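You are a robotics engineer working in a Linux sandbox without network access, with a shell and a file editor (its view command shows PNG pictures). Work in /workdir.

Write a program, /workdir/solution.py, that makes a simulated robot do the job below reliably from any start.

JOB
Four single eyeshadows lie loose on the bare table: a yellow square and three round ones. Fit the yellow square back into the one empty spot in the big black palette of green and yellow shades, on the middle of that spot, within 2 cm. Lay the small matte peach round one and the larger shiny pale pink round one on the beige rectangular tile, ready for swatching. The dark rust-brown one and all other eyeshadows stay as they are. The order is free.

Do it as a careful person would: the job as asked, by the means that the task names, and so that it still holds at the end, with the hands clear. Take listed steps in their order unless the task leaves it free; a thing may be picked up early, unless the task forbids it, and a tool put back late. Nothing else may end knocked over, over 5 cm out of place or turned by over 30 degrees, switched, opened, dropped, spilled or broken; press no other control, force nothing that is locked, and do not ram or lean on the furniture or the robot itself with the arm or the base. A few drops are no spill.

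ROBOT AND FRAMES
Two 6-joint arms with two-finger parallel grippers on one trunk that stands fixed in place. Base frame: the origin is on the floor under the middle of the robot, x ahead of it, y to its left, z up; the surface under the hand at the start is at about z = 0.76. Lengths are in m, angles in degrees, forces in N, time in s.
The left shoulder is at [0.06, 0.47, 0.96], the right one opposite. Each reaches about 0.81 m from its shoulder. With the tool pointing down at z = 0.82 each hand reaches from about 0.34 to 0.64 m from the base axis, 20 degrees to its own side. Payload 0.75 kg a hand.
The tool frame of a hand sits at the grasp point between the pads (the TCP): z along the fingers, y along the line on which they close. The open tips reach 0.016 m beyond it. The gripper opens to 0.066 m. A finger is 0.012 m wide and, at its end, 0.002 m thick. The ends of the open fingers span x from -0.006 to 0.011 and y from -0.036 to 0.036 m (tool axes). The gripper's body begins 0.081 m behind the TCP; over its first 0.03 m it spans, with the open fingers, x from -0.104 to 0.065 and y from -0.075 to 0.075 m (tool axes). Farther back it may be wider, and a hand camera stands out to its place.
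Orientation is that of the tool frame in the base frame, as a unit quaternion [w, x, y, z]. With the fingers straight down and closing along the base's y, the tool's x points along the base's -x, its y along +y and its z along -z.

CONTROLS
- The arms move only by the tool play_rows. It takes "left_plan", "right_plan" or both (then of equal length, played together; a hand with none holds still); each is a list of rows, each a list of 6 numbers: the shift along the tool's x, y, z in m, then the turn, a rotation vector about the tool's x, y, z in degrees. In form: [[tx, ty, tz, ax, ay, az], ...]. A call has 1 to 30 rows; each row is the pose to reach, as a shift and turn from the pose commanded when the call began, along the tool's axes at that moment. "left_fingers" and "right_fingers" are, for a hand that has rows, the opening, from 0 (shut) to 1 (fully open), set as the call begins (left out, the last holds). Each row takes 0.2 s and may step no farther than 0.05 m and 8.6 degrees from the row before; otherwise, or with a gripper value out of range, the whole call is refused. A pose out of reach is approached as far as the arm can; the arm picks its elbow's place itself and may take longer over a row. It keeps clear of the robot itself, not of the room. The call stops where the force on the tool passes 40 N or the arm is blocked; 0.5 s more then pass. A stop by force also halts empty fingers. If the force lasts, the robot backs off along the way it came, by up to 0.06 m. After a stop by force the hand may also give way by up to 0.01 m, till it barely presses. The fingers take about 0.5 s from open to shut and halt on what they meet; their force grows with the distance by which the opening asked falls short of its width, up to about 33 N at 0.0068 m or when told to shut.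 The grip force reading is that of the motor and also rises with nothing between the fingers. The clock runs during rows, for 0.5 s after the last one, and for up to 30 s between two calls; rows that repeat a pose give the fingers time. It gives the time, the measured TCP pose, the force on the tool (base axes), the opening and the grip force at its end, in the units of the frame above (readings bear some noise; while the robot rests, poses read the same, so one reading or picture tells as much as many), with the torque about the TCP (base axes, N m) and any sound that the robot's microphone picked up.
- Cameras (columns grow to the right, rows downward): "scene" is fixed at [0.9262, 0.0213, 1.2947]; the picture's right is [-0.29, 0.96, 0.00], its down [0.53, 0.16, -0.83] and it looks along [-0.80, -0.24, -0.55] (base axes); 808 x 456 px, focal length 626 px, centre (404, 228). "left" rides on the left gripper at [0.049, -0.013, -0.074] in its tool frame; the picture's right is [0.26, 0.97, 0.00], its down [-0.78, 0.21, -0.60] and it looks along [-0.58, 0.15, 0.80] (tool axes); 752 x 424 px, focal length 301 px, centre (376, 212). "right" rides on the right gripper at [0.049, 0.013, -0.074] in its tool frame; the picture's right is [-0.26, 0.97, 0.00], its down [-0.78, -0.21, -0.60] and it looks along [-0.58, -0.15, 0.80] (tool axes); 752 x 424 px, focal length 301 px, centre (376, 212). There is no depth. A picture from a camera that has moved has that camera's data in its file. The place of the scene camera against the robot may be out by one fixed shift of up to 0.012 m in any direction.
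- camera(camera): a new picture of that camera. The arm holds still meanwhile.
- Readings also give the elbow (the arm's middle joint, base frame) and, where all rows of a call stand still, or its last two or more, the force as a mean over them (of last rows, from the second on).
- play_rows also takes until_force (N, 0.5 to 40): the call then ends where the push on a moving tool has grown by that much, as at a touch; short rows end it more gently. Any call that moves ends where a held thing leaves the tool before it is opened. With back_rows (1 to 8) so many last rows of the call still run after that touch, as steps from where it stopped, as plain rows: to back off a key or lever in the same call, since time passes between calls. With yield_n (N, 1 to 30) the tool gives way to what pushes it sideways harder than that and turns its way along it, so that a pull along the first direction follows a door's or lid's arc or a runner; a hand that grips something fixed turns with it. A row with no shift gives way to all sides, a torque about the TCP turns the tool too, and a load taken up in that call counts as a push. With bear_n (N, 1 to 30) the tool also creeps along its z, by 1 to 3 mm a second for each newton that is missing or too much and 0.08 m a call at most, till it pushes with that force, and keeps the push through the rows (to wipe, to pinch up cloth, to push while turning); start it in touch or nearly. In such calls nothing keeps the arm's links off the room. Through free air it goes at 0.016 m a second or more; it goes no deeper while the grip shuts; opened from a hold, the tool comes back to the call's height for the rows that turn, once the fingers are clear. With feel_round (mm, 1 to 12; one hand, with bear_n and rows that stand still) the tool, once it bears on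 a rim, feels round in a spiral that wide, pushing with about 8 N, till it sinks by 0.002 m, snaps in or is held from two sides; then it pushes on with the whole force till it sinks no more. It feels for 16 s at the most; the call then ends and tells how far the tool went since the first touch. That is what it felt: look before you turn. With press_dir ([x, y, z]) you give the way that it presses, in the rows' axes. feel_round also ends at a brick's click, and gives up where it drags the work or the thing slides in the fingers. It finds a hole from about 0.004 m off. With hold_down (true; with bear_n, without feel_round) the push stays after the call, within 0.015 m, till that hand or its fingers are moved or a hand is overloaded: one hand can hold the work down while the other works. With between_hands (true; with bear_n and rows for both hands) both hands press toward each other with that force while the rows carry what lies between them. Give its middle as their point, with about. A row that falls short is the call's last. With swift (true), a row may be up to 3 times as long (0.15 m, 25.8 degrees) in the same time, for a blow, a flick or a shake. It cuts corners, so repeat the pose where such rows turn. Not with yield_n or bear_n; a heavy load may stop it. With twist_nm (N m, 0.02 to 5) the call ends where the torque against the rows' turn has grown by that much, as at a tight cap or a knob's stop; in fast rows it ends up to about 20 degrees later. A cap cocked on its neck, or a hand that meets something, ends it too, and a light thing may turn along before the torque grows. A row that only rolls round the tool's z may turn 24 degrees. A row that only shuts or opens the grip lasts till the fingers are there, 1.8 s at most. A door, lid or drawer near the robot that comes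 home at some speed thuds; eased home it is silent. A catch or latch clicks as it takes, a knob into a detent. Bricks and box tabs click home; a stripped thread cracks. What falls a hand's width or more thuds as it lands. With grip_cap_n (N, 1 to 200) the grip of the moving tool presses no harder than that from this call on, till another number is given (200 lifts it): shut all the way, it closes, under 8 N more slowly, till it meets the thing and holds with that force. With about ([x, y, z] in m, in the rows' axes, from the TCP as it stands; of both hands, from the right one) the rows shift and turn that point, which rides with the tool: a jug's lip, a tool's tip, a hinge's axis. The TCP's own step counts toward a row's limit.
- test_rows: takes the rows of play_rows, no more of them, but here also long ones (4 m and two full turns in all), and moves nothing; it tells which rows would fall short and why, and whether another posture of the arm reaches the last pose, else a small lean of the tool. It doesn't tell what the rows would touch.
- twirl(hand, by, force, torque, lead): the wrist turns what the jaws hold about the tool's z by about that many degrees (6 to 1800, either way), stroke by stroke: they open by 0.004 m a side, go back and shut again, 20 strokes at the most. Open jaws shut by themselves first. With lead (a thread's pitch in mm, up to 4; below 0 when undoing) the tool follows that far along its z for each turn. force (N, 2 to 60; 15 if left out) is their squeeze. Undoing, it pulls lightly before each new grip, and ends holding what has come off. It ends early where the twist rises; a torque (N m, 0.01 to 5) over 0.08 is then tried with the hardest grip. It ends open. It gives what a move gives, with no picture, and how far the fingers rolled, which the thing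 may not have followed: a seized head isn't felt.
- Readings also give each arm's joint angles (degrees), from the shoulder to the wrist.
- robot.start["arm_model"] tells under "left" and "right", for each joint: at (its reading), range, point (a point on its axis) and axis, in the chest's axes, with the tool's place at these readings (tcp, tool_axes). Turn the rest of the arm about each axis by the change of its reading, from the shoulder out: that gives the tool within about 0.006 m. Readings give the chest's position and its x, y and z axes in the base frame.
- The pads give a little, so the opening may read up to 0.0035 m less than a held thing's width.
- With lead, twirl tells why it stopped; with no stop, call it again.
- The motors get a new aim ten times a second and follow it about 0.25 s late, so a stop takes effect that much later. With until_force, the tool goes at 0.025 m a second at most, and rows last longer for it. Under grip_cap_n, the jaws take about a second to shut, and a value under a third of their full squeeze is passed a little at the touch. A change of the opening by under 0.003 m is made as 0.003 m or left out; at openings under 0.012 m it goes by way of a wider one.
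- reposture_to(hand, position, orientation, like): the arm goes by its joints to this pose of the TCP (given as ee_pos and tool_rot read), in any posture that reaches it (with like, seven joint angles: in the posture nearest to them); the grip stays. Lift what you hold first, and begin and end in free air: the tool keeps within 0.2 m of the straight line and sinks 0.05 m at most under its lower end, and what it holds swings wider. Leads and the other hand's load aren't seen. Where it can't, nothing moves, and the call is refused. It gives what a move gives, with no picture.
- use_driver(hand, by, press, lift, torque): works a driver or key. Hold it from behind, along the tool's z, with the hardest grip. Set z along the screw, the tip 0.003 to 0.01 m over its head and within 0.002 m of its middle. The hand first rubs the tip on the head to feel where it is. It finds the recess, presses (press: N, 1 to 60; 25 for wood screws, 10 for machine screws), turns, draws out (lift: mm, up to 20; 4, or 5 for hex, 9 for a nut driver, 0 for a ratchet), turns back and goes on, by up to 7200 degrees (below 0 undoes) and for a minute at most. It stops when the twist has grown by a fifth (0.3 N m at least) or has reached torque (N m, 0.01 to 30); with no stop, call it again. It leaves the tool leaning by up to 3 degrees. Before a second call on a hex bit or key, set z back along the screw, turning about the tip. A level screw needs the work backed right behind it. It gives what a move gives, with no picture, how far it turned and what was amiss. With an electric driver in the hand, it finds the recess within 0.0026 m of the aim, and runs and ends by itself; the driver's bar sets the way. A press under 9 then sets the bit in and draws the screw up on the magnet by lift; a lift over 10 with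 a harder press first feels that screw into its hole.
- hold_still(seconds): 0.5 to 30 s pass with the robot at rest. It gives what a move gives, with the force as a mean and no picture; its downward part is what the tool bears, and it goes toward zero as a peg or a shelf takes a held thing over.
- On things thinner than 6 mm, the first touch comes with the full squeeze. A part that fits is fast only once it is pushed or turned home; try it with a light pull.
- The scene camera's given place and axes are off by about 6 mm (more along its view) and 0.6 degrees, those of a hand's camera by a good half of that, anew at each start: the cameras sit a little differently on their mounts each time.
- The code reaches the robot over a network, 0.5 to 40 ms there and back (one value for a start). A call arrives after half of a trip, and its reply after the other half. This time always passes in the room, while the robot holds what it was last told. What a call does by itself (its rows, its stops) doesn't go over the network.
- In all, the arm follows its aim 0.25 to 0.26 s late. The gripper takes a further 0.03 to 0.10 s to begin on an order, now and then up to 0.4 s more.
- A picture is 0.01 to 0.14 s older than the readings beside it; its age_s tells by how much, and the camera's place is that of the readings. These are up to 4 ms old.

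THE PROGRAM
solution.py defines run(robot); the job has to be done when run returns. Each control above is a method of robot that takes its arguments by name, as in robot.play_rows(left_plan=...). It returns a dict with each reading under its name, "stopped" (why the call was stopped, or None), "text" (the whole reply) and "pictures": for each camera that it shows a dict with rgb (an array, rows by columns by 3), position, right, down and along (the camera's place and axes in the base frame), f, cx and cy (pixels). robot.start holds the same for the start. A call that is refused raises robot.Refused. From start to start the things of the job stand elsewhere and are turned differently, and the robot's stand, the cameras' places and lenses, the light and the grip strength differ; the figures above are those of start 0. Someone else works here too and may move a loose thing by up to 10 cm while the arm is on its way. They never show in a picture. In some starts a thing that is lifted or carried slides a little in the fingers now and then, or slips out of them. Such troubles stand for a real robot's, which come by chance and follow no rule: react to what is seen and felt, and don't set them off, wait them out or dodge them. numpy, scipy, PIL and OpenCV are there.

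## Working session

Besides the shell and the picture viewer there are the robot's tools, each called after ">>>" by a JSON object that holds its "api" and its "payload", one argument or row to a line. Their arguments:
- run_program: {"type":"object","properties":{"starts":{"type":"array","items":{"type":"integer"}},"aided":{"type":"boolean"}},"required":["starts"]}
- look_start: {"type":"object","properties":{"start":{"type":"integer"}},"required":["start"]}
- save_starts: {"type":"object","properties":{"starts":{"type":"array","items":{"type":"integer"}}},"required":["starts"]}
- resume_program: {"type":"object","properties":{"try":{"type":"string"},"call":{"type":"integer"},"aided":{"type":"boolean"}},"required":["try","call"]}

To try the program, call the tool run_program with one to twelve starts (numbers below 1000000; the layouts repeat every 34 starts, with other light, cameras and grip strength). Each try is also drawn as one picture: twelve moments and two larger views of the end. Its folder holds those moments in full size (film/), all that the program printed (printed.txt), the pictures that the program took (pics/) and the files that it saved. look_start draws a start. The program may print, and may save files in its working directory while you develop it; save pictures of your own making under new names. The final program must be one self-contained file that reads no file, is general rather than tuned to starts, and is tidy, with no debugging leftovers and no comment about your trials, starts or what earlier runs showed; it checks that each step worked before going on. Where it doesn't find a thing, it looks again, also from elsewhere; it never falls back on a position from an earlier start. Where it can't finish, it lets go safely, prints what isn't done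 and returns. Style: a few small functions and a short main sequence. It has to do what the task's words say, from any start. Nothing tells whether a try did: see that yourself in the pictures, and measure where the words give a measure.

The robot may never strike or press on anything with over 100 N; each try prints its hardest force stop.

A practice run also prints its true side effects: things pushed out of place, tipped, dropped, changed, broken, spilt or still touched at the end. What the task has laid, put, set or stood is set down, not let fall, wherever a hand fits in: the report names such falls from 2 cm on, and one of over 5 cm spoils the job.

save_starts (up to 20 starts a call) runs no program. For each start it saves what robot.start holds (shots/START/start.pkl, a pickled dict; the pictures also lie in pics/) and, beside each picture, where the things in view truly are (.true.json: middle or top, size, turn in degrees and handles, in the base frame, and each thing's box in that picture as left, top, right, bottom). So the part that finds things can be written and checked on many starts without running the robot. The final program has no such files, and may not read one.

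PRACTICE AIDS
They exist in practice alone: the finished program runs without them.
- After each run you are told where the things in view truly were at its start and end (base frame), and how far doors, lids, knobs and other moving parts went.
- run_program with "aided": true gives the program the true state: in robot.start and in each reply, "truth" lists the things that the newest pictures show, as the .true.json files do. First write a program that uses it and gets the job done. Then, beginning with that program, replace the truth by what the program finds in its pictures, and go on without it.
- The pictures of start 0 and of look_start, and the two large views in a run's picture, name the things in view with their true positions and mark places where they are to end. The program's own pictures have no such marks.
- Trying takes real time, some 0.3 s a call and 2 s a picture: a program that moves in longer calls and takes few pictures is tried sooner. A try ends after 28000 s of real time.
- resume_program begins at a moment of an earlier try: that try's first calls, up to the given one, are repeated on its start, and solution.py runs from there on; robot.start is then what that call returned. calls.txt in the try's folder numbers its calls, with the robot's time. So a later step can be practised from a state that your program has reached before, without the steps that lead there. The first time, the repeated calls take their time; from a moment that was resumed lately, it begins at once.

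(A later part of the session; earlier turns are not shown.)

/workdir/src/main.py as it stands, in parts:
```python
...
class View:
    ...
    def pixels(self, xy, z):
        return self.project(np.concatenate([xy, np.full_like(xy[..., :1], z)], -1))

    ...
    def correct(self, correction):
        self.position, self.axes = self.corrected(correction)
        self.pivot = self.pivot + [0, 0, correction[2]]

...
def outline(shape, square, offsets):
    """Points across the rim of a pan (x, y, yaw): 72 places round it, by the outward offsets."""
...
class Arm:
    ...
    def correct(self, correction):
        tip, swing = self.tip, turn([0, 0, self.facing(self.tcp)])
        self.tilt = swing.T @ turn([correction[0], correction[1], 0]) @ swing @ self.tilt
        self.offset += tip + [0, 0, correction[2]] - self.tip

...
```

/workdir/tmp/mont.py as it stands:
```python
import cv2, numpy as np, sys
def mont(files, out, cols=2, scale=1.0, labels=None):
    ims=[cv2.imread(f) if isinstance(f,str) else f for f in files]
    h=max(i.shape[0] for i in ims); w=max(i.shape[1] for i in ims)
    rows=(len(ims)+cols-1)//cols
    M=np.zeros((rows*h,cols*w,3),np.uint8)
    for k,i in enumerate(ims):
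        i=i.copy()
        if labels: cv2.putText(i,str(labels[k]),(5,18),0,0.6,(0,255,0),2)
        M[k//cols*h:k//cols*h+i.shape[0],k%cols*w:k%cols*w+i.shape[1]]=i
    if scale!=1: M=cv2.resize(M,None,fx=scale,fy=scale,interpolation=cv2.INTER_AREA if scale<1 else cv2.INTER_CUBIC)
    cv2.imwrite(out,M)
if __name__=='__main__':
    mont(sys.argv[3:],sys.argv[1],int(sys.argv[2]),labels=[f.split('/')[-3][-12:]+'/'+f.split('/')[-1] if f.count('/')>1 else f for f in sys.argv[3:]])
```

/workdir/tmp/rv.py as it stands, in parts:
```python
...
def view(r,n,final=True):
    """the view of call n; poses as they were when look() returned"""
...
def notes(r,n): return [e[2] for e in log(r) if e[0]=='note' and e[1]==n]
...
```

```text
truly, at the end (base frame, m): square light lemon matte eyeshadow middle [0.531, -0.295, 0.766], turned -179.0 degrees; gap among the yellow eyeshadows top [0.531, -0.3, 0.764], turned -90.0 degrees; round peach matte eyeshadow middle [0.439, -0.039, 0.762], turned -144.0 degrees; swatch tile middle [0.413, -0.236, 0.763], turned 100.0 degrees; round salmon metallic eyeshadow middle [0.429, -0.232, 0.769], turned -178.0 degrees; release button of the pan lifter middle [0.515, -0.65, 0.88], slid to -0.0 (shut 0.0, open 0.01); recipe board middle [0.32, 0.53, 0.761], turned -90.0 degrees; magnetic pan lifter middle [0.515, -0.65, 0.822], turned -90.0 degrees; rubber stamp middle [0.415, 0.48, 0.799], turned -90.0 degrees; lifter stand middle [0.515, -0.65, 0.782], turned -90.0 degrees; face cloth middle [0.327, -0.827, 0.763], its own corners [[0.224, -0.72, 0.763], [0.219, -0.924, 0.763], [0.424, -0.93, 0.763], [0.43, -0.727, 0.764]], 100% lying open; kitchen scale tare button middle [0.504, 0.48, 0.779], slid to -0.0 (shut 0.0, open 0.002); nine-pan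 palette middle [0.535, -0.555, 0.765], turned -180.0 degrees; shader brush middle [0.525, -0.802, 0.784], turned 0.0 degrees; brush rest middle [0.525, -0.815, 0.773], turned -90.0 degrees; kitchen scale middle [0.59, 0.535, 0.769], turned -90.0 degrees
truly, parts that move: kitchen scale tare button slides from 0 (shut) to 2 (open) mm: -0 at the start, -0 to -0 on the way, -0 at the end; nine-pan palette spine turns from 0 (shut) to 90 (open) degrees: -0 at the start, -0 to -0 on the way, -0 at the end; release button of the pan lifter slides from 0 (shut) to 10 (open) mm: -0 at the start, -0 to -0 on the way, -0 at the end
Setback: the fingers did not come down beside the pan
Setback: the fingers did not come down beside the pan
Setback: the fingers did not come down beside the pan
Setback: the fingers did not come down beside the pan
Setback: the fingers did not come down beside the pan
Setback: the fingers did not come down beside the pan
Setback: the fingers did not come down beside the pan
Setback: the fingers did not come down beside the pan
Setback: the fingers did not come down beside the pan
Setback: the fingers did not come down beside the pan
Setback: the fingers did not come down beside the pan
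Setback: the fingers did not come down beside the pan
Setback: the fingers did not come down beside the pan
Not done: laying the round ones on the tile

start 111: the program ran to its end; ended at 140 s after 106 calls; force stops 0; side effects: none; picture: runs/018_start111/film.png
truly, at the start (base frame, m): square light lemon matte eyeshadow middle [0.346, -0.298, 0.762], turned -173.0 degrees; gap among the yellow eyeshadows top [0.531, -0.3, 0.764], turned -90.0 degrees; round peach matte eyeshadow middle [0.459, -0.084, 0.762], turned -63.0 degrees; swatch tile middle [0.305, -0.141, 0.763], turned 65.0 degrees; round salmon metallic eyeshadow middle [0.374, -0.356, 0.762], turned -134.0 degrees; round dusty rust matte eyeshadow middle [0.31, -0.21, 0.762], turned -90.0 degrees; round scarlet matte eyeshadow middle [0.521, -0.023, 0.779], turned -90.0 degrees; square brick satin eyeshadow middle [0.521, -0.05, 0.776], turned -91.0 degrees; round apricot satin eyeshadow middle [0.523, 0.034, 0.785], turned -90.0 degrees; round apricot matte eyeshadow middle [0.527, 0.005, 0.782], turned -90.0 degrees; square dusty raspberry satin eyeshadow middle [0.524, 0.07, 0.788], turned -90.0 degrees; square rosewood shimmer eyeshadow middle [0.549, -0.025, 0.779], turned -91.0 degrees; round brick satin eyeshadow middle [0.547, -0.052, 0.776], turned -90.0 degrees; square apricot matte eyeshadow middle [0.557, 0.001, 0.782], turned -91.0 degrees; round deep watermelon pink matte eyeshadow middle [0.557, 0.036, 0.785], turned -90.0 degrees; round burgundy metallic eyeshadow middle [0.551, 0.07, 0.788], turned -90.0 degrees
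truly, at the end (base frame, m): square light lemon matte eyeshadow middle [0.53, -0.296, 0.766], turned -180.0 degrees; gap among the yellow eyeshadows top [0.531, -0.3, 0.764], turned -90.0 degrees; round peach matte eyeshadow middle [0.288, -0.133, 0.769], turned -22.0 degrees; swatch tile middle [0.305, -0.14, 0.763], turned 65.0 degrees; round salmon metallic eyeshadow middle [0.324, -0.146, 0.769], turned -110.0 degrees; release button of the pan lifter middle [0.515, -0.65, 0.88], slid to -0.0 (shut 0.0, open 0.01); recipe board middle [0.32, 0.53, 0.761], turned -90.0 degrees; rubber stamp middle [0.415, 0.48, 0.799], turned -90.0 degrees; magnetic pan lifter middle [0.515, -0.65, 0.822], turned -90.0 degrees; lifter stand middle [0.515, -0.65, 0.782], turned -90.0 degrees; face cloth middle [0.327, -0.827, 0.763], its own corners [[0.224, -0.72, 0.763], [0.219, -0.924, 0.763], [0.424, -0.93, 0.763], [0.43, -0.727, 0.764]], 100% lying open; kitchen scale tare button middle [0.504, 0.48, 0.779], slid to -0.0 (shut 0.0, open 0.002); nine-pan palette middle [0.535, -0.555, 0.765], turned -180.0 degrees; shader brush middle [0.525, -0.802, 0.784], turned 0.0 degrees; kitchen scale middle [0.59, 0.535, 0.769], turned -90.0 degrees; brush rest middle [0.525, -0.815, 0.773], turned -90.0 degrees
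truly, parts that move: kitchen scale tare button slides from 0 (shut) to 2 (open) mm: -0 at the start, -0 to -0 on the way, -0 at the end; nine-pan palette spine turns from 0 (shut) to 90 (open) degrees: -0 at the start, -0 to -0 on the way, -0 at the end; release button of the pan lifter slides from 0 (shut) to 10 (open) mm: -0 at the start, -0 to -0 on the way, -0 at the end
Setback: the pan is not where it was
Done.
```

```bash
cd /workdir && cat src/debug.py && cat tmp/sum2.py && cat tmp/rv.py && sed -n 55,110p runs/018_start107/calls.txt | cut -c1-200
```

```text
# ======== debug wrapper
import pickle as _pickle, traceback as _tb, sys as _sys
np.set_printoptions(precision=4, suppress=True, linewidth=250)
_LOG, _TXT, _SEEN = [], [], {}
def _short(a):
    if isinstance(a, View): return "view"
    if isinstance(a, Thing): return "%s(%.4f,%.4f,%.0f,%.2f)" % (a.kind, *a.xy, np.degrees(a.yaw), a.paleness)
    if isinstance(a, (list, tuple)): return "[" + " ".join(_short(x) for x in a) + "]"
    if isinstance(a, np.ndarray) and a.ndim == 2 and len(a) > 2: return "<%d>" % len(a)
    if isinstance(a, float): return "%.4f" % a
    return str(a)
def note(*args):
    _TXT.append("%3d %6.1f " % (_R.n, _R.clock) + " ".join(_short(a) for a in args) + (" F %s" % _R.last.get(args[1] + "_ft_force") if args[0] in ("move", "fingers") else ""))
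    _LOG.append(("note", _R.n, [dict(position=a.position.copy(), axes=a.axes.copy(), pivot=a.pivot.copy(), free=np.packbits(a.free)) if isinstance(a, View) else _short(a) if isinstance(a, (Thing, list, Exception)) else a for a in args]))
class _Rec:
    def __init__(s, robot): s._r, s.start, s.Refused, s.n, s.clock = robot, robot.start, robot.Refused, 0, 0.0
    def __getattr__(s, name):
        def call(**kw):
            r = getattr(s._r, name)(**kw); s.n += 1; s.last = r; s.clock = r.get("clock", s.clock)
            _LOG.append((name, s.n, kw, {k: ({c: {x: y for x, y in p.items() if x != "rgb"} for c, p in v.items()} if k == "pictures" else v) for k, v in r.items()}))
            if r.get("stopped"): note("STOP", r["stopped"], r["text"][:300].replace("\n", " | "))
            for t in r.get("truth") or []:
                for key in ("light lemon matte", "round peach matte", "salmon metallic", "swatch tile"):
                    if key in t["name"] and _SEEN.get(key) != t.get("centre"):
                        _SEEN[key] = t.get("centre"); _TXT.append("           truth %s %s %s" % (key[-12:], t.get("centre"), t.get("yaw")))
            return r
        return call
_run = run
def run(robot):
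    global _R
    _R = _Rec(robot)
    try: _run(_R)
    except Exception: print(_tb.format_exc()[-900:])
    finally:
        open("log.txt", "w").write("\n".join(_TXT) + "\n"); _pickle.dump(_LOG, open("log.pkl", "wb"))
import sys,glob
keys=sys.argv[2].split(',') if len(sys.argv)>2 else ['SETBACK','INJECT','seated','under','STOP']
for d in sorted(glob.glob(f'/workdir/runs/{sys.argv[1]}_start*'),key=lambda d:int(d.split('start')[-1])):
    print('==',d.split('/')[-1]); pend={}
    for l in open(d+'/log.txt').read().splitlines():
        if l.strip().startswith('truth'): pend[l.split('[')[0]]=l.strip()
        elif any(' '+k in l for k in keys) and 'injected' not in l:
            if pend: print('      ',' | '.join(v[6:] for v in pend.values())); pend={}
            print(l[:110])
    if pend: print('      ',' | '.join(v[6:] for v in pend.values()))
import sys,pickle,json,glob; sys.path[:0]=['/workdir/tmp','/workdir/src']
import numpy as np, cv2
import main
from main import *
from mont import mont
np.set_printoptions(precision=4,suppress=True,linewidth=200)
def rundir(r): return r if '/' in r else glob.glob(f'/workdir/runs/{r}*')[0]
_c={}
def log(r):
    d=rundir(r)
    if d not in _c: _c[d]=pickle.load(open(d+'/log.pkl','rb'))
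    return _c[d]
def view(r,n,final=True):
    """the view of call n; poses as they were when look() returned"""
    L=log(r); d=rundir(r)
    e=next(e for e in L if e[0]=='camera' and e[1]==n); cam=e[2]['camera']
    p=dict(e[3]['pictures'][cam]); p['rgb']=cv2.imread([f for f in sorted(glob.glob(f'{d}/pics/*.png')) if '/000_' not in f][[x[1] for x in L if x[0]=='camera'].index(n)])[...,::-1]
    v=View(p)
    for e in L:
        if e[0]=='note' and e[1]==n and e[2][0]=='look':
            q=e[2][2]; v.position,v.axes,v.pivot=q['position'].copy(),q['axes'].copy(),q['pivot'].copy()
            v.free=np.unpackbits(q['free'])[:v.free.size].reshape(v.free.shape)
    return v
def notes(r,n): return [e[2] for e in log(r) if e[0]=='note' and e[1]==n]
def show(v):
    im=v.rgb.astype(np.uint8)[...,::-1].copy()
    cv2.drawContours(im,cv2.findContours(v.free.copy(),cv2.RETR_LIST,1)[0],-1,(255,0,255),1); return im
if __name__=='__main__':
    a=sys.argv[1:]; r=None; ims=[]; lab=[]
    for x in a:
        if 'start' in x: r=x
        else: ims.append(show(view(r,int(x)))); lab.append(f'{r} {x}')
    mont(ims,'/workdir/tmp/a.png',2,labels=lab)
55 78.5 s camera
56 79.8 s play_rows
57 79.8 s camera
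58 81.0 s play_rows
59 81.0 s camera
60 83.2 s play_rows
61 84.3 s play_rows
62 85.2 s play_rows
63 85.3 s camera
64 90.0 s play_rows
65 90.0 s camera
66 95.7 s play_rows
67 95.8 s camera
68 98.3 s play_rows
69 98.3 s camera
70 100.0 s play_rows
71 100.0 s camera
72 101.1 s play_rows
73 101.2 s camera
74 102.9 s play_rows
75 102.9 s camera
76 105.2 s play_rows
77 107.0 s play_rows
78 108.1 s play_rows
79 111.8 s play_rows
80 111.8 s camera
81 117.6 s play_rows
82 117.6 s camera
83 120.2 s play_rows
84 120.2 s camera
85 121.9 s play_rows
86 121.9 s camera
87 123.0 s play_rows
88 123.0 s camera
89 124.7 s play_rows
90 124.7 s camera
91 127.3 s play_rows
92 129.1 s play_rows
93 130.2 s play_rows
94 133.9 s play_rows
95 133.9 s camera
96 139.7 s play_rows
97 139.7 s camera
98 142.2 s play_rows
99 142.2 s camera
100 143.9 s play_rows
101 143.9 s camera
102 145.0 s play_rows
103 145.1 s camera
104 146.8 s play_rows
105 146.8 s camera
106 149.1 s play_rows
107 150.9 s play_rows
108 152.1 s play_rows
109 156.0 s play_rows
110 156.0 s camera
```

```bash
cd /workdir && cat src/main.py src/debug.py > solution.py
```

```text
(no output)
```

>>> {"api": "run_program", "payload": {
  "starts": [107,110],
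  "aided": true
}}

```text
start 107: the program ran to its end; ended at 378 s after 259 calls; force stops 0; side effects: none; picture: runs/019_start107/film.png
truly, at the start (base frame, m): square light lemon matte eyeshadow middle [0.311, -0.178, 0.762], turned 51.0 degrees; gap among the yellow eyeshadows top [0.531, -0.2, 0.764], turned -90.0 degrees; round peach matte eyeshadow middle [0.404, 0.188, 0.762], turned -57.0 degrees; swatch tile middle [0.379, 0.063, 0.763], turned 16.0 degrees; round salmon metallic eyeshadow middle [0.44, -0.169, 0.762], turned 48.0 degrees; round apricot satin eyeshadow middle [0.523, 0.134, 0.785], turned -90.0 degrees; round scarlet matte eyeshadow middle [0.521, 0.076, 0.779], turned -90.0 degrees; round apricot matte eyeshadow middle [0.527, 0.105, 0.782], turned -90.0 degrees; round dusty rust matte eyeshadow middle [0.31, -0.11, 0.762], turned -90.0 degrees; square dusty raspberry satin eyeshadow middle [0.524, 0.17, 0.788], turned -90.0 degrees; square brick satin eyeshadow middle [0.521, 0.05, 0.776], turned -91.0 degrees; round mustard satin eyeshadow middle [0.503, -0.199, 0.766], turned -90.0 degrees; round chartreuse shimmer eyeshadow middle [0.503, -0.172, 0.766], turned -90.0 degrees; square fern green matte eyeshadow middle [0.503, -0.25, 0.766], turned -90.0 degrees; round jade satin eyeshadow middle [0.513, -0.223, 0.766], turned -90.0 degrees; square rosewood shimmer eyeshadow middle [0.549, 0.075, 0.779], turned -91.0 degrees
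truly, at the end (base frame, m): square light lemon matte eyeshadow middle [0.533, -0.195, 0.766], turned 0.0 degrees; gap among the yellow eyeshadows top [0.531, -0.2, 0.764], turned -90.0 degrees; round peach matte eyeshadow middle [0.404, 0.188, 0.762], turned -57.0 degrees; swatch tile middle [0.379, 0.063, 0.763], turned 16.0 degrees; round salmon metallic eyeshadow middle [0.385, -0.109, 0.762], turned 49.0 degrees; rubber stamp middle [0.415, 0.58, 0.799], turned -90.0 degrees; recipe board middle [0.32, 0.63, 0.761], turned -90.0 degrees; release button of the pan lifter middle [0.515, -0.55, 0.88], slid to -0.0 (shut 0.0, open 0.01); face cloth middle [0.327, -0.727, 0.763], its own corners [[0.224, -0.62, 0.763], [0.219, -0.824, 0.763], [0.424, -0.83, 0.763], [0.429, -0.627, 0.764]], 100% lying open; magnetic pan lifter middle [0.515, -0.55, 0.822], turned -90.0 degrees; lifter stand middle [0.515, -0.55, 0.782], turned -90.0 degrees; shader brush middle [0.525, -0.702, 0.784], turned 0.0 degrees; brush rest middle [0.525, -0.715, 0.773], turned -90.0 degrees; blending brush middle [0.525, -0.728, 0.784], turned 0.0 degrees; kitchen scale middle [0.59, 0.635, 0.769], turned -90.0 degrees; nine-pan palette middle [0.535, -0.455, 0.765], turned 180.0 degrees
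truly, parts that move: nine-pan palette spine turns from 0 (shut) to 90 (open) degrees: -0 at the start, -0 to -0 on the way, -0 at the end; release button of the pan lifter slides from 0 (shut) to 10 (open) mm: -0 at the start, -0 to -0 on the way, -0 at the end
Setback: the pan is not where it was
Setback: stopped in row 2 (right hand): the held thing left the tool; the commanded pose is now the measured one
Setback: the pan was not gripped
Setback: the pan was not gripped
Setback: stopped in row 6 (right hand): the held thing left the tool; the commanded pose is now the measured one
Setback: the pan was not gripped
Setback: the pan was not gripped
Setback: the pan was not gripped
Setback: the pan was not gripped
Setback: the pan was not gripped
Setback: the pan was not gripped
Setback: the pan was not gripped
Setback: the pan was not gripped
Setback: the pan was not gripped
Setback: stopped in row 3 (right hand): the held thing left the tool; the commanded pose is now the measured one
Not done: laying the round ones on the tile

start 110: the program ran to its end; ended at 422 s after 360 calls; force stops 1, the hardest at 40 N; side effects: none; picture: runs/019_start110/film.png
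truly, at the start (base frame, m): square light lemon matte eyeshadow middle [0.335, -0.287, 0.762], turned -129.0 degrees; gap among the yellow eyeshadows top [0.531, -0.3, 0.764], turned -90.0 degrees; round peach matte eyeshadow middle [0.439, -0.039, 0.762], turned -144.0 degrees; swatch tile middle [0.389, -0.217, 0.763], turned 101.0 degrees; round salmon metallic eyeshadow middle [0.315, -0.157, 0.762], turned -160.0 degrees; round apricot satin eyeshadow middle [0.523, 0.034, 0.785], turned -90.0 degrees; round scarlet matte eyeshadow middle [0.521, -0.023, 0.779], turned -90.0 degrees; round apricot matte eyeshadow middle [0.527, 0.005, 0.782], turned -90.0 degrees; square brick satin eyeshadow middle [0.521, -0.05, 0.776], turned -91.0 degrees; square dusty raspberry satin eyeshadow middle [0.524, 0.07, 0.788], turned -90.0 degrees; round olive shimmer eyeshadow middle [0.504, -0.403, 0.766], turned -90.0 degrees; round olive satin eyeshadow middle [0.507, -0.376, 0.766], turned -90.0 degrees; square fern green matte eyeshadow middle [0.503, -0.35, 0.766], turned -90.0 degrees; square rosewood shimmer eyeshadow middle [0.549, -0.025, 0.779], turned -91.0 degrees; square apricot matte eyeshadow middle [0.557, 0.001, 0.782], turned -91.0 degrees; round brick satin eyeshadow middle [0.547, -0.052, 0.776], turned -90.0 degrees
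truly, at the end (base frame, m): square light lemon matte eyeshadow middle [0.53, -0.295, 0.766], turned -179.0 degrees; gap among the yellow eyeshadows top [0.531, -0.3, 0.764], turned -90.0 degrees; round peach matte eyeshadow middle [0.439, -0.039, 0.762], turned -144.0 degrees; swatch tile middle [0.389, -0.217, 0.763], turned 101.0 degrees; round salmon metallic eyeshadow middle [0.406, -0.214, 0.769], turned -175.0 degrees; release button of the pan lifter middle [0.515, -0.65, 0.88], slid to -0.0 (shut 0.0, open 0.01); recipe board middle [0.32, 0.53, 0.761], turned -90.0 degrees; magnetic pan lifter middle [0.515, -0.65, 0.822], turned -90.0 degrees; rubber stamp middle [0.415, 0.48, 0.799], turned -90.0 degrees; lifter stand middle [0.515, -0.65, 0.782], turned -90.0 degrees; face cloth middle [0.327, -0.827, 0.763], its own corners [[0.224, -0.72, 0.763], [0.219, -0.924, 0.763], [0.424, -0.93, 0.763], [0.43, -0.727, 0.764]], 100% lying open; nine-pan palette middle [0.535, -0.555, 0.765], turned -180.0 degrees; kitchen scale tare button middle [0.504, 0.48, 0.779], slid to -0.0 (shut 0.0, open 0.002); shader brush middle [0.525, -0.802, 0.784], turned 0.0 degrees; brush rest middle [0.525, -0.815, 0.773], turned -90.0 degrees; round olive shimmer eyeshadow middle [0.504, -0.403, 0.766], turned -90.0 degrees
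truly, parts that move: kitchen scale tare button slides from 0 (shut) to 2 (open) mm: -0 at the start, -0 to -0 on the way, -0 at the end; nine-pan palette spine turns from 0 (shut) to 90 (open) degrees: -0 at the start, -0 to -0 on the way, -0 at the end; release button of the pan lifter slides from 0 (shut) to 10 (open) mm: -0 at the start, -0 to -0 on the way, -0 at the end
Setback: the fingers did not come down beside the pan
Setback: stopped in row 4 (right hand): the force on the tool passed its limit at 40 N (the readings are from after the stop); the commanded pose is now the measured one
Setback: the fingers did not come down beside the pan
Setback: the fingers did not come down beside the pan
Setback: the fingers did not come down beside the pan
Setback: the fingers did not come down beside the pan
Setback: the fingers did not come down beside the pan
Setback: the fingers did not come down beside the pan
Setback: the fingers did not come down beside the pan
Setback: the fingers did not come down beside the pan
Setback: the fingers did not come down beside the pan
Setback: the fingers did not come down beside the pan
Setback: the fingers did not come down beside the pan
Not done: laying the round ones on the tile
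```

```bash
cd /workdir && grep -n "SETBACK" runs/019_start107/log.txt | head -5; awk 'NR>=95 && NR<=215' runs/019_start107/log.txt | grep -v " trace\| look" | cut -c1-190
```

```text
27: 11   19.9 SETBACK the pan is not where it was
130: 53   77.4 SETBACK stopped in row 2 (right hand): the held thing left the tool; the commanded pose is now the measured one
159: 68   99.1 SETBACK the pan was not gripped
188: 83  120.9 SETBACK the pan was not gripped
219: 99  144.2 SETBACK stopped in row 6 (right hand): the held thing left the tool; the commanded pose is now the measured one
 39   55.9 sight 12 12 [ 0.001   0.0017 -0.002 ] [-0.0002 -0.0007] [0.0001 0.    ]
 39   55.9 candidate [ 0.5317 -0.1911  1.5359] 243.95312 232.72754 120.0
 39   55.9 fit [ 0.5317 -0.1911  0.7695] [[ 0.5339 -0.1914  1.5182]] [ 0.0002 -0.0125  0.003 ]
 39   55.9 seated [2.6517 0.1763] 88.9892 -1.0666 0.0125
 40   60.6 move right [ 0.32 -0.62  0.98] [0. 0.] err [-1.9637  1.513   2.0241] w 0.0661 F [0.5, 0.9, -8.8]
 41   60.6 survey view 0.4780 [ 0.52  -0.234] [round(0.2976,-0.1438,-31,0.38) tile(0.3680,0.0307,105,1.00) round(0.4281,-0.2048,14,0.58) round(0.3960,0.1595,-22,0.70)]
 42   66.4 move right [0.3549 0.0094 0.845 ] [58.4106  0.    ] err [-0.1416 -0.7937 -0.0771] w 0.0661 F [-13.4, -21.6, -1.5]
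 43   66.4 tile 1568.5137 tile(0.3760,0.0667,103,1.00) 1384 798 1.0000 0.0000
 43   66.4 whole 0.9491
 44   68.9 move right [ 0.4281 -0.2048  0.83  ] [35.7756  8.    ] err [-0.0494  1.8576  2.1032] w 0.0661 F [12.9, 10.2, -3.9]
 45   68.9 recognise round(0.4281,-0.2048,14,0.58) [round(0.4411,-0.1648,-30,0.63) round(0.5256,-0.3053,8,0.47) round(0.5086,-0.1698,-3,0.41) round(0.5061,-0.1973,1,0.52) round(0.5629,-0.202
 46   70.6 move right [ 0.44   -0.1656  0.7905] [35.7756  8.    ] err [ 1.2828  1.4809 -0.4488] w 0.0420 F [-10.8, -9.0, 3.1]
 47   70.6 fit [ 0.44   -0.1656  0.7635] [[ 0.4386 -0.1642  0.    ]] [-0.0011 -0.0058  0.0014]
 48   71.8 move right [ 0.4386 -0.1642  0.7725] [35.7756  8.    ] err [-1.026   0.07    0.5081] w 0.0420 F [2.0, 1.6, 5.8]
 49   71.8 fit [ 0.4386 -0.1642  0.7635] [[ 0.4391 -0.1645  0.    ]] [-0.0007  0.0024  0.0004]
 50   73.5 move right [ 0.44   -0.1638  0.7597] [35.7756  8.    ] err [0.5572 0.1356 0.0824] w 0.0420 F [-10.4, -7.7, 5.1]
 51   73.5 fit [ 0.4391 -0.1645  0.7635] [[ 0.4391 -0.1644  0.    ]] [ 0.0019 -0.0015  0.0001]
 51   73.5 under -0.5370 0.3473 0.7598 0.7607 0.7635
 52   75.8 fingers right 0 0.0248 F [-8.2, -6.5, 4.2]
 53   77.4 STOP stopped in row 2 (right hand): the held thing left the tool; the commanded pose is now the measured one clock: 77.4 | left_ee_pos: [0.318, 0.6199, 0.9904] | left_tool_rot: [0
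           truth mon metallic [0.439, -0.169, 0.762] 40.0
 53   77.4 SETBACK stopped in row 2 (right hand): the held thing left the tool; the commanded pose is now the measured one
 54   78.5 move right [ 0.4425 -0.1641  0.82  ] [35.7756  8.    ] err [-0.9529 -1.3477  0.01  ] w 0.0416 F [-0.3, 0.7, -9.0]
 55   82.2 move right [ 0.32 -0.62  0.98] [0. 0.] err [-1.726   0.8115 -3.932 ] w 0.0661 F [-9.6, 6.9, -6.0]
 56   82.2 survey view 0.4780 [ 0.52  -0.234] [round(0.2975,-0.1440,-26,0.38) tile(0.3679,0.0306,105,1.00) round(0.4280,-0.2045,7,0.58) round(0.3960,0.1595,-19,0.70)]
 57   88.0 move right [0.3548 0.0093 0.845 ] [58.414  0.   ] err [-0.4309  0.231   0.664 ] w 0.0661 F [-13.2, -22.0, -1.4]
 58   88.0 tile 1591.5137 tile(0.3759,0.0666,103,1.00) 1387 805 1.0000 0.0000
 58   88.0 whole 0.9532
 59   90.6 move right [ 0.428  -0.2045  0.83  ] [35.8138  8.    ] err [1.9683 2.7204 1.7509] w 0.0661 F [13.2, 10.4, -3.6]
 60   90.6 recognise round(0.4280,-0.2045,7,0.58) [round(0.4405,-0.1650,21,0.62) round(0.5271,-0.3063,-16,0.47) round(0.5079,-0.1707,-23,0.41) round(0.5065,-0.1975,-3,0.53) round(0.5631,-0.2
 61   92.2 move right [ 0.4397 -0.1657  0.7905] [35.8138  8.    ] err [1.0322 2.8291 0.9599] w 0.0420 F [-11.3, -10.5, 3.8]
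 62   92.2 fit [ 0.4397 -0.1657  0.7635] [[ 0.438  -0.1642  0.    ]] [ 0.0016 -0.0032  0.0012]
 63   93.3 move right [ 0.438  -0.1642  0.7725] [35.8138  8.    ] err [-0.2518  2.1062  0.9691] w 0.0420 F [2.6, 1.6, 5.1]
 64   93.3 fit [ 0.438  -0.1642  0.7635] [[ 0.4384 -0.1643  0.    ]] [0.0023 0.0019 0.0004]
 65   95.1 move right [ 0.4393 -0.1636  0.7597] [35.8138  8.    ] err [-0.2349 -0.0405  0.5816] w 0.0420 F [-10.4, -7.7, 4.0]
 66   95.1 fit [ 0.4384 -0.1643  0.7635] [[ 0.4387 -0.1645  0.    ]] [-0.0014 -0.0001  0.0001]
 66   95.1 under 0.2911 -0.4610 0.7604 0.7607 0.7635
           truth mon metallic [0.44, -0.169, 0.762] 41.0
 67   98.0 fingers right 0 0.0000 F [-1.9, -0.4, 5.3]
           truth mon metallic [0.439, -0.17, 0.762] 41.0
 68   99.1 move right [ 0.442  -0.1624  0.786 ] [35.8138  8.    ] err [-1.8058 -1.0743  0.6877] w 0.0000 F [-2.0, -0.2, -8.4]
 68   99.1 SETBACK the pan was not gripped
 69  100.3 move right [ 0.4402 -0.1635  0.82  ] [35.8138  8.    ] err [ 0.1589 -0.6798  1.2766] w 0.0423 F [-1.3, -1.2, -8.9]
 70  104.0 move right [ 0.32 -0.62  0.98] [0. 0.] err [-1.8993  0.1494 -4.8641] w 0.0661 F [-8.5, 6.7, -5.4]
 71  104.0 survey view 0.4780 [ 0.52  -0.234] [round(0.2975,-0.1440,-25,0.38) tile(0.3680,0.0307,105,1.00) round(0.3960,0.1595,-19,0.70) round(0.4280,-0.2055,22,0.58)]
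 72  109.7 move right [0.3549 0.0094 0.845 ] [58.4165  0.    ] err [-0.0398  0.712   1.7314] w 0.0661 F [-13.5, -21.5, -1.4]
 73  109.7 tile 1597.5137 tile(0.3760,0.0667,103,1.00) 1386 805 1.0000 0.0000
 73  109.7 whole 0.9508
 74  112.2 move right [ 0.428  -0.2055  0.83  ] [35.7112  8.    ] err [1.0694 2.1195 2.8125] w 0.0661 F [12.7, 9.7, -3.1]
 75  112.2 recognise round(0.4280,-0.2055,22,0.58) [round(0.4410,-0.1655,18,0.62) round(0.5275,-0.3060,-12,0.47) round(0.5085,-0.1705,-5,0.40) round(0.5624,-0.1752,42,0.78) round(0.5075,-0.1
 76  113.8 move right [ 0.4395 -0.1664  0.7905] [35.7112  8.    ] err [0.2694 2.387  1.3142] w 0.0420 F [-9.0, -8.1, 3.9]
 77  113.8 fit [ 0.4395 -0.1664  0.7635] [[ 0.4383 -0.1647  0.    ]] [ 0.0025 -0.0091  0.0012]
 78  114.9 move right [ 0.4383 -0.1647  0.7725] [35.7112  8.    ] err [1.1222 1.7008 1.7659] w 0.0420 F [2.5, 2.2, 5.8]
 79  114.9 fit [ 0.4383 -0.1647  0.7635] [[ 0.4384 -0.165   0.    ]] [-0.0017  0.0041  0.0004]
 80  116.6 move right [ 0.4393 -0.1643  0.7597] [35.7112  8.    ] err [-0.4794 -0.1634 -0.2877] w 0.0420 F [1.3, -0.5, 4.8]
 81  116.6 fit [ 0.4384 -0.165   0.7635] [[ 0.4385 -0.1651  0.    ]] [0.0003 0.001  0.0003]
 81  116.6 under 0.4667 -0.2309 0.7597 0.7607 0.7635
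           truth mon metallic [0.437, -0.166, 0.762] 41.0
 82  119.7 fingers right 0 0.0000 F [1.5, -1.3, 7.9]
           truth mon metallic [0.436, -0.167, 0.762] 41.0
 83  120.9 move right [ 0.4392 -0.1648  0.786 ] [35.7112  8.    ] err [-0.5666 -0.3138  0.5851] w 0.0000 F [-1.6, -0.3, -9.3]
 83  120.9 SETBACK the pan was not gripped
 84  122.0 move right [ 0.4387 -0.1651  0.82  ] [35.7112  8.    ] err [-0.5536 -0.5261  0.1958] w 0.0423 F [-1.0, 0.3, -8.8]
 85  125.7 move right [ 0.32 -0.62  0.98] [0. 0.] err [-2.6981  0.1631 -5.2475] w 0.0661 F [-8.6, 5.8, -6.2]
 86  125.7 survey view 0.4780 [ 0.52  -0.234] [round(0.2976,-0.1438,-28,0.38) tile(0.3679,0.0306,105,1.00) round(0.3960,0.1595,-19,0.70) round(0.4240,-0.2035,4,0.58)]
 87  131.4 move right [0.3548 0.0093 0.845 ] [58.4179  0.    ] err [-2.9511  0.3646  1.8499] w 0.0661 F [-12.7, -22.3, -1.3]
 88  131.4 tile 1586.4666 tile(0.3759,0.0666,101,1.00) 1411 826 1.0000 0.0000
 88  131.4 whole 0.9681
 89  134.0 move right [ 0.424  -0.2035  0.83  ] [36.2142  8.    ] err [2.177  2.893  3.1331] w 0.0661 F [13.6, 10.1, -3.4]
 90  134.0 recognise round(0.4240,-0.2035,4,0.58) [round(0.4370,-0.1635,18,0.62) round(0.5265,-0.3065,-7,0.47) round(0.5075,-0.1715,-13,0.41) round(0.5060,-0.1985,-7,0.52)]
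 91  135.7 move right [ 0.436  -0.1643  0.7905] [36.2142  8.    ] err [1.8589 2.5231 1.8536] w 0.0420 F [-10.6, -10.0, 2.8]
 92  135.7 fit [ 0.436  -0.1643  0.7635] [[ 0.4345 -0.1624  0.    ]] [ 0.0047 -0.0049  0.0012]
 93  136.8 move right [ 0.4345 -0.1624  0.7725] [36.2142  8.    ] err [ 0.1498  0.2378 -0.2483] w 0.0420 F [2.6, 1.1, 4.9]
 94  136.8 fit [ 0.4345 -0.1624  0.7635] [[ 0.4348 -0.1627  0.    ]] [-0.0016  0.0006  0.0006]
 95  138.5 move right [ 0.4357 -0.162   0.7597] [36.2142  8.    ] err [-0.5499 -0.9627 -1.3821] w 0.0420 F [-2.7, -0.7, 4.7]
 96  138.5 fit [ 0.4348 -0.1627  0.7635] [[ 0.4351 -0.1628  0.    ]] [-0.      0.0011  0.0001]
 96  138.5 under 1.1438 0.2173 0.7584 0.7607 0.7635
           truth mon metallic [0.435, -0.166, 0.762] 39.0
 97  140.8 fingers right 0 0.0248 F [-1.1, -0.5, 4.1]
           truth mon metallic [0.435, -0.167, 0.789] 40.0
```

```bash
cd /workdir && grep -n "SETBACK" runs/019_start110/log.txt | head -3; awk '$1>=60 && $1<=130 || $1=="truth"' runs/019_start110/log.txt | grep -v " trace\| look" | cut -c1-190 | tail -110
```

```text
183: 77   92.4 SETBACK the fingers did not come down beside the pan
208: 90  110.9 SETBACK stopped in row 4 (right hand): the force on the tool passed its limit at 40 N (the readings are from after the stop); the commanded pose is now the measured one
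257:114  137.4 SETBACK the fingers did not come down beside the pan
           truth mon metallic [0.315, -0.157, 0.762] -160.0
           truth  lemon matte [0.333, -0.286, 0.762] -129.0
           truth  lemon matte [0.334, -0.286, 0.79] -129.0
           truth  lemon matte [0.338, -0.304, 0.79] -155.0
           truth  lemon matte [0.526, -0.295, 0.786] -179.0
           truth  lemon matte [0.53, -0.294, 0.775] -180.0
           truth  lemon matte [0.53, -0.294, 0.771] -180.0
           truth  lemon matte [0.53, -0.295, 0.771] -179.0
           truth  lemon matte [0.53, -0.295, 0.766] -179.0
           truth mon metallic [0.313, -0.155, 0.762] -160.0
           truth mon metallic [0.314, -0.156, 0.788] -160.0
           truth mon metallic [0.376, -0.145, 0.788] -168.0
           truth mon metallic [0.408, -0.212, 0.789] -174.0
           truth mon metallic [0.407, -0.214, 0.778] -174.0
           truth mon metallic [0.406, -0.214, 0.769] -175.0
           truth mon metallic [0.407, -0.214, 0.769] -175.0
           truth mon metallic [0.406, -0.214, 0.769] -175.0
 60   78.2 recognise round(0.4405,-0.0330,2,0.64) [round(0.4425,-0.0335,43,0.64) round(0.5510,0.0205,4,0.47) round(0.5500,0.0565,6,0.51) round(0.5405,-0.0135,-7,0.22)]
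 61   79.9 move right [ 0.4422 -0.0331  0.7905] [48.9546  0.    ] err [-0.2889 -1.1008 -5.791 ] w 0.0418 F [5.4, 7.7, 3.3]
 62   79.9 fit [ 0.4422 -0.0331  0.7635] [[ 0.4422 -0.0332  0.    ]] [-0.0004 -0.0011  0.0011]
 63   81.1 move right [ 0.4422 -0.0332  0.7725] [48.9546  0.    ] err [ 0.4944  0.0667 -0.1442] w 0.0418 F [0.8, -0.7, 3.9]
 64   81.1 fit [ 0.4422 -0.0332  0.7635] [[ 0.4442 -0.0332  0.    ]] [-0.0112 -0.0024  0.0049]
 65   83.0 move right [ 0.4442 -0.0332  0.759 ] [48.9546  0.    ] err [ 0.4198 -0.2762  6.5981] w 0.0418 F [-9.9, -9.9, 11.7]
 66   84.4 move right [ 0.4442 -0.0332  0.757 ] [48.9546  0.    ] err [ 0.507 -0.247  8.598] w 0.0418 F [-11.3, -12.2, 13.9]
 67   84.4 fit [ 0.4442 -0.0332  0.7635] [[ 0.4445 -0.0331  0.    ]] [0.007  0.0031 0.0002]
 67   84.4 under 0.1496 0.4502 0.7658 0.7600 0.7635
 68   85.5 move right [ 0.4443 -0.0328  0.7725] [48.9546  0.    ] err [ 0.4469 -0.3638  1.8884] w 0.0418 F [-6.6, -9.2, -5.5]
 69   85.5 fit [ 0.4445 -0.0331  0.7635] [[ 0.4446 -0.0333  0.    ]] [-0.0014  0.0002 -0.0005]
 70   87.2 move right [ 0.4444 -0.033   0.759 ] [48.9546  0.    ] err [1.0509 0.6343 6.0563] w 0.0418 F [11.4, 15.3, 15.7]
 71   88.6 move right [ 0.4444 -0.033   0.757 ] [48.9546  0.    ] err [1.0972 0.779  8.2562] w 0.0418 F [-19.5, -20.5, 13.5]
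 72   88.6 fit [ 0.4446 -0.0333  0.7635] [[ 0.4448 -0.0332  0.    ]] [-0.0007 -0.0047  0.0005]
 72   88.6 under -1.1958 -0.1587 0.7658 0.7600 0.7635
 73   89.7 move right [ 0.4442 -0.0337  0.7725] [48.9546  0.    ] err [-1.1794 -0.3262 -2.631 ] w 0.0418 F [-1.1, -1.1, -7.9]
 74   89.7 fit [ 0.4448 -0.0332  0.7635] [[ 0.4441 -0.0335  0.    ]] [-0.0008 -0.0005 -0.0012]
 75   91.3 move right [ 0.4435 -0.0339  0.759 ] [48.9546  0.    ] err [0.8355 0.2465 5.6434] w 0.0418 F [6.5, 8.3, 12.2]
 76   92.4 move right [ 0.4435 -0.0339  0.757 ] [48.9546  0.    ] err [0.8778 0.3305 7.6436] w 0.0418 F [-4.6, -6.2, 12.3]
 77   92.4 fit [ 0.4441 -0.0335  0.7635] [[ 0.4444 -0.033   0.    ]] [ 0.0006 -0.001   0.0008]
 77   92.4 under 0.4723 0.3401 0.7654 0.7600 0.7635
 77   92.4 SETBACK the fingers did not come down beside the pan
 78   94.1 move right [ 0.4443 -0.0336  0.82  ] [48.9546  0.    ] err [ 0.1512 -1.7656 -2.3763] w 0.0418 F [-3.7, -3.7, -8.5]
 79   98.5 move right [ 0.32 -0.62  0.98] [0. 0.] err [-0.5607  2.9266  1.7257] w 0.0660 F [-10.1, 7.6, -6.7]
 80   98.5 survey view 0.4941 [ 0.5341 -0.2939] [round(0.4405,-0.0330,2,0.64) tile(0.3906,-0.2122,12,1.00) round(0.3131,-0.2085,-39,0.38)]
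 81  102.8 move right [ 0.3709 -0.2276  0.845 ] [37.9366  0.    ] err [0.8167 1.1399 2.724 ] w 0.0660 F [-12.3, -9.8, -0.9]
 82  102.8 tile 1705.7167 tile(0.3946,-0.2142,10,1.00) 1427 998 1.0000 0.0090
 82  102.8 whole 1.0000
 82  102.8 circle [ 0.4126 -0.2122] -0.0319 251.46094 0.65077513
 82  102.8 circle [ 0.4391 -0.2527] 0.0103 170.20703 1.2819521
 82  102.8 circle [ 0.4561 -0.2232] 0.0092 143.49023 1.2611921
 83  105.2 move right [ 0.4405 -0.033   0.83  ] [48.9546  0.    ] err [-0.6012  0.0885 -1.4758] w 0.0660 F [-20.4, -24.8, -1.0]
 84  105.2 recognise round(0.4405,-0.0330,2,0.64) [round(0.4455,-0.0335,-0,0.71) round(0.5550,0.0210,14,0.48) round(0.5543,0.0568,6,0.52) round(0.5450,-0.0135,-6,0.23)]
 85  106.8 move right [ 0.4453 -0.034   0.7905] [48.9546  0.    ] err [ 1.8387 -0.2005 -3.0269] w 0.0444 F [4.9, 6.4, 4.3]
 86  106.8 fit [ 0.4453 -0.034   0.7635] [[ 0.4449 -0.0332  0.    ]] [0.0052 0.0048 0.0009]
 87  107.9 move right [ 0.4449 -0.0332  0.7725] [48.9546  0.    ] err [ 0.3317  0.0238 -1.1648] w 0.0418 F [4.3, 5.7, 5.2]
 88  107.9 fit [ 0.4449 -0.0332  0.7635] [[ 0.4446 -0.0333  0.    ]] [ 0.0025 -0.0008 -0.0005]
 89  109.4 move right [ 0.4446 -0.0333  0.759 ] [48.9546  0.    ] err [0.9402 0.6544 6.5851] w 0.0418 F [5.7, 6.0, 13.8]
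 90  110.9 STOP stopped in row 4 (right hand): the force on the tool passed its limit at 40 N (the readings are from after the stop); the commanded pose is now the measured one clock: 110.9 
 90  110.9 SETBACK stopped in row 4 (right hand): the force on the tool passed its limit at 40 N (the readings are from after the stop); the commanded pose is now the measured one
 91  112.3 move right [ 0.4458 -0.0325  0.82  ] [48.9546  0.    ] err [-1.1223  1.3016  4.6863] w 0.0418 F [-3.1, -3.2, -8.8]
 92  116.6 move right [ 0.32 -0.62  0.98] [0. 0.] err [-1.1284  3.0365 -3.0056] w 0.0660 F [-9.8, 7.6, -7.2]
 93  116.6 survey view 0.4941 [ 0.5341 -0.2939] [round(0.4405,-0.0330,6,0.64) round(0.3130,-0.2090,31,0.38) tile(0.3907,-0.2122,12,1.00)]
 94  121.1 move right [ 0.371  -0.2276  0.845 ] [37.9305  0.    ] err [0.9932 3.3586 5.5876] w 0.0660 F [-11.6, -9.4, 0.3]
 95  121.1 tile 1705.7167 tile(0.3947,-0.2142,10,1.00) 1427 973 1.0000 0.0082
 95  121.1 whole 1.0000
 95  121.1 circle [ 0.4117 -0.2112] -0.0327 248.72656 0.6156359
 95  121.1 circle [ 0.4552 -0.2227] 0.0083 134.84375 1.26489
 95  121.1 circle [ 0.4402 -0.2517] 0.0095 158.0332 1.2778417
 96  123.5 move right [ 0.4405 -0.033   0.83  ] [48.9546  0.    ] err [-0.6985  3.1085  4.4857] w 0.0660 F [-21.8, -25.3, -1.8]
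 97  123.5 recognise round(0.4405,-0.0330,6,0.64) [round(0.4450,-0.0330,7,0.64) round(0.5540,0.0200,2,0.47) round(0.5530,0.0565,4,0.51) round(0.5440,-0.0135,-4,0.23)]
 98  125.0 move right [ 0.4453 -0.0329  0.7905] [48.9546  0.    ] err [1.7378 1.2699 0.4703] w 0.0460 F [-8.8, -10.3, 2.5]
 99  125.0 fit [ 0.4453 -0.0329  0.7635] [[ 0.4448 -0.0333  0.    ]] [-0.0006  0.0033  0.0005]
100  126.1 move right [ 0.4448 -0.0333  0.7725] [48.9546  0.    ] err [1.0517 0.6683 1.6352] w 0.0418 F [-1.5, -1.8, 4.5]
101  126.1 fit [ 0.4448 -0.0333  0.7635] [[ 0.4447 -0.0332  0.    ]] [-0.0043 -0.0098  0.0001]
102  127.9 move right [ 0.4447 -0.0332  0.759 ] [48.9546  0.    ] err [1.0852 1.6307 7.012 ] w 0.0418 F [-2.1, 0.3, 10.1]
103  129.2 move right [ 0.4447 -0.0332  0.757 ] [48.9546  0.    ] err [1.4606 1.8887 9.0121] w 0.0418 F [-3.1, -3.5, 13.2]
104  129.2 fit [ 0.4447 -0.0332  0.7635] [[ 0.4447 -0.0331  0.    ]] [0.0067 0.0019 0.0002]
104  129.2 under -2.2660 -0.1318 0.7662 0.7600 0.7635
105  130.4 move right [ 0.4438 -0.0343  0.7725] [48.9546  0.    ] err [1.3628 0.0095 0.4974] w 0.0418 F [22.1, 23.7, -7.4]
106  130.4 fit [ 0.4447 -0.0331  0.7635] [[ 0.4445 -0.0331  0.    ]] [-0.0041  0.0101 -0.0004]
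107  132.1 move right [ 0.4436 -0.0343  0.759 ] [48.9546  0.    ] err [0.7466 1.0388 6.4203] w 0.0418 F [14.1, 15.0, 13.1]
108  133.5 move right [ 0.4436 -0.0343  0.757 ] [48.9546  0.    ] err [0.8465 1.0388 8.4203] w 0.0418 F [13.2, 14.6, 14.2]
109  133.5 fit [ 0.4445 -0.0331  0.7635] [[ 0.4449 -0.0332  0.    ]] [-0.0022 -0.0097  0.0001]
109  133.5 under 0.3879 -0.2876 0.7655 0.7600 0.7635
110  134.6 move right [ 0.4442 -0.0344  0.7725] [48.9546  0.    ] err [-2.4492 -1.0922 -3.2292] w 0.0418 F [-3.3, -3.0, -8.0]
111  134.6 fit [ 0.4449 -0.0332  0.7635] [[ 0.4447 -0.0333  0.    ]] [0.0021 0.013  0.0002]
112  136.1 move right [ 0.4441 -0.0344  0.759 ] [48.9546  0.    ] err [-0.3889  0.7836  6.6766] w 0.0418 F [-6.9, -9.1, 11.8]
113  137.4 move right [ 0.4441 -0.0344  0.757 ] [48.9546  0.    ] err [-0.2905  0.8841  8.6766] w 0.0420 F [-5.0, -5.1, 13.5]
114  137.4 fit [ 0.4447 -0.0333  0.7635] [[ 0.4447 -0.0332  0.    ]] [-0.012  -0.0086  0.0001]
114  137.4 under 0.8629 -0.4004 0.7658 0.7600 0.7635
114  137.4 SETBACK the fingers did not come down beside the pan
115  139.2 move right [ 0.4438 -0.0336  0.82  ] [48.9546  0.    ] err [-1.3084 -1.3498 -1.3823] w 0.0418 F [-3.6, -1.7, -9.5]
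116  143.5 move right [ 0.32 -0.62  0.98] [0. 0.] err [-1.561   0.8831 -4.7761] w 0.0660 F [-9.4, 7.2, -5.2]
117  143.5 survey view 0.4941 [ 0.5341 -0.2939] [round(0.4405,-0.0330,-0,0.64) round(0.3130,-0.2090,8,0.38) tile(0.3907,-0.2122,12,1.00)]
118  148.0 move right [ 0.371  -0.2276  0.845 ] [37.9305  0.    ] err [1.6962 2.3318 4.9192] w 0.0660 F [-11.9, -10.5, 0.1]
119  148.0 tile 1695.1244 tile(0.3947,-0.2162,10,1.00) 1427 967 1.0000 0.0083
119  148.0 whole 1.0000
119  148.0 circle [ 0.4117 -0.2137] -0.0328 248.8164 0.6182709
119  148.0 circle [ 0.4557 -0.2242] 0.0088 133.125 1.2629108
119  148.0 circle [ 0.4387 -0.2537] 0.0093 156.0 1.2759165
120  150.4 move right [ 0.4405 -0.033   0.83  ] [48.9546  0.    ] err [-1.1165  1.6703  3.0179] w 0.0660 F [-20.3, -25.2, -2.4]
121  150.4 recognise round(0.4405,-0.0330,-0,0.64) [round(0.4455,-0.0340,-2,0.64) round(0.5550,0.0200,8,0.48) round(0.5530,0.0560,-1,0.51) round(0.5448,-0.0142,-24,0.23)]
122  152.1 move right [ 0.4456 -0.0329  0.7905] [48.9546  0.    ] err [2.2289 1.6805 1.8058] w 0.0427 F [-17.6, -18.7, 1.7]
123  152.1 fit [ 0.4456 -0.0329  0.7635] [[ 0.4452 -0.0332  0.    ]] [-0.0014 -0.0049  0.0002]
124  153.3 move right [ 0.4452 -0.0332  0.7725] [48.9546  0.    ] err [0.4346 1.1217 1.9742] w 0.0418 F [5.4, 6.7, 4.0]
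125  153.3 fit [ 0.4452 -0.0332  0.7635] [[ 0.4446 -0.0333  0.    ]] [0.0012 0.0056 0.    ]
126  155.0 move right [ 0.4446 -0.0333  0.759 ] [48.9546  0.    ] err [1.2998 0.9588 6.5168] w 0.0418 F [12.5, 14.1, 14.8]
127  156.3 move right [ 0.4446 -0.0333  0.757 ] [48.9546  0.    ] err [1.3428 0.9424 8.417 ] w 0.0418 F [12.4, 14.0, 15.4]
128  156.3 fit [ 0.4446 -0.0333  0.7635] [[ 0.4448 -0.0333  0.    ]] [0.0028 0.0022 0.0002]
128  156.3 under -1.4299 0.2075 0.7656 0.7600 0.7635
129  157.5 move right [ 0.4441 -0.0339  0.7725] [48.9546  0.    ] err [-3.1676 -3.3578 -5.5777] w 0.0418 F [8.9, 10.0, -7.8]
130  157.5 fit [ 0.4448 -0.0333  0.7635] [[ 0.4449 -0.0334  0.    ]] [-0.0107 -0.0021  0.0004]
```

```bash
cd /workdir && cat > tmp/rim.py <<'EOF'
import sys; sys.path[:0]=['/workdir/tmp','/workdir/src']
from rv import *
a=sys.argv[1:]; ims=[];lab=[]
for x in a:
    if 'start' in x: r=x; continue
    n=int(x); v=view(r,n)
    f=[q for q in notes(r,n) if q[0]=='fit'][0]
    top,fitted,corr=f[1],f[2],f[3]
    v.correct(corr)
    sq=abs(fitted[0,2])>0
    px=v.pixels(outline(fitted[0],sq,np.zeros(1))[:,0],top[2])
    c=px.mean(0).astype(int); h=64; S=5
    im=v.rgb.astype(np.uint8)[...,::-1]
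    im=cv2.copyMakeBorder(im,h,h,h,h,0)[c[1]:c[1]+2*h,c[0]:c[0]+2*h]
    im=cv2.resize(im,None,fx=S,fy=S,interpolation=cv2.INTER_CUBIC)
    for p in px[::2]:
        cv2.circle(im,tuple(((p-c+h+0.5)*S).astype(int)),2,(0,255,0),-1)
    ims.append(im); lab.append(f'{r} {x}')
mont(ims,'/workdir/tmp/a.png',3,labels=lab)
EOF
python tmp/rim.py 019_start110 62 64 67 019_start107 47 49 51
```

```text
(no output)
```

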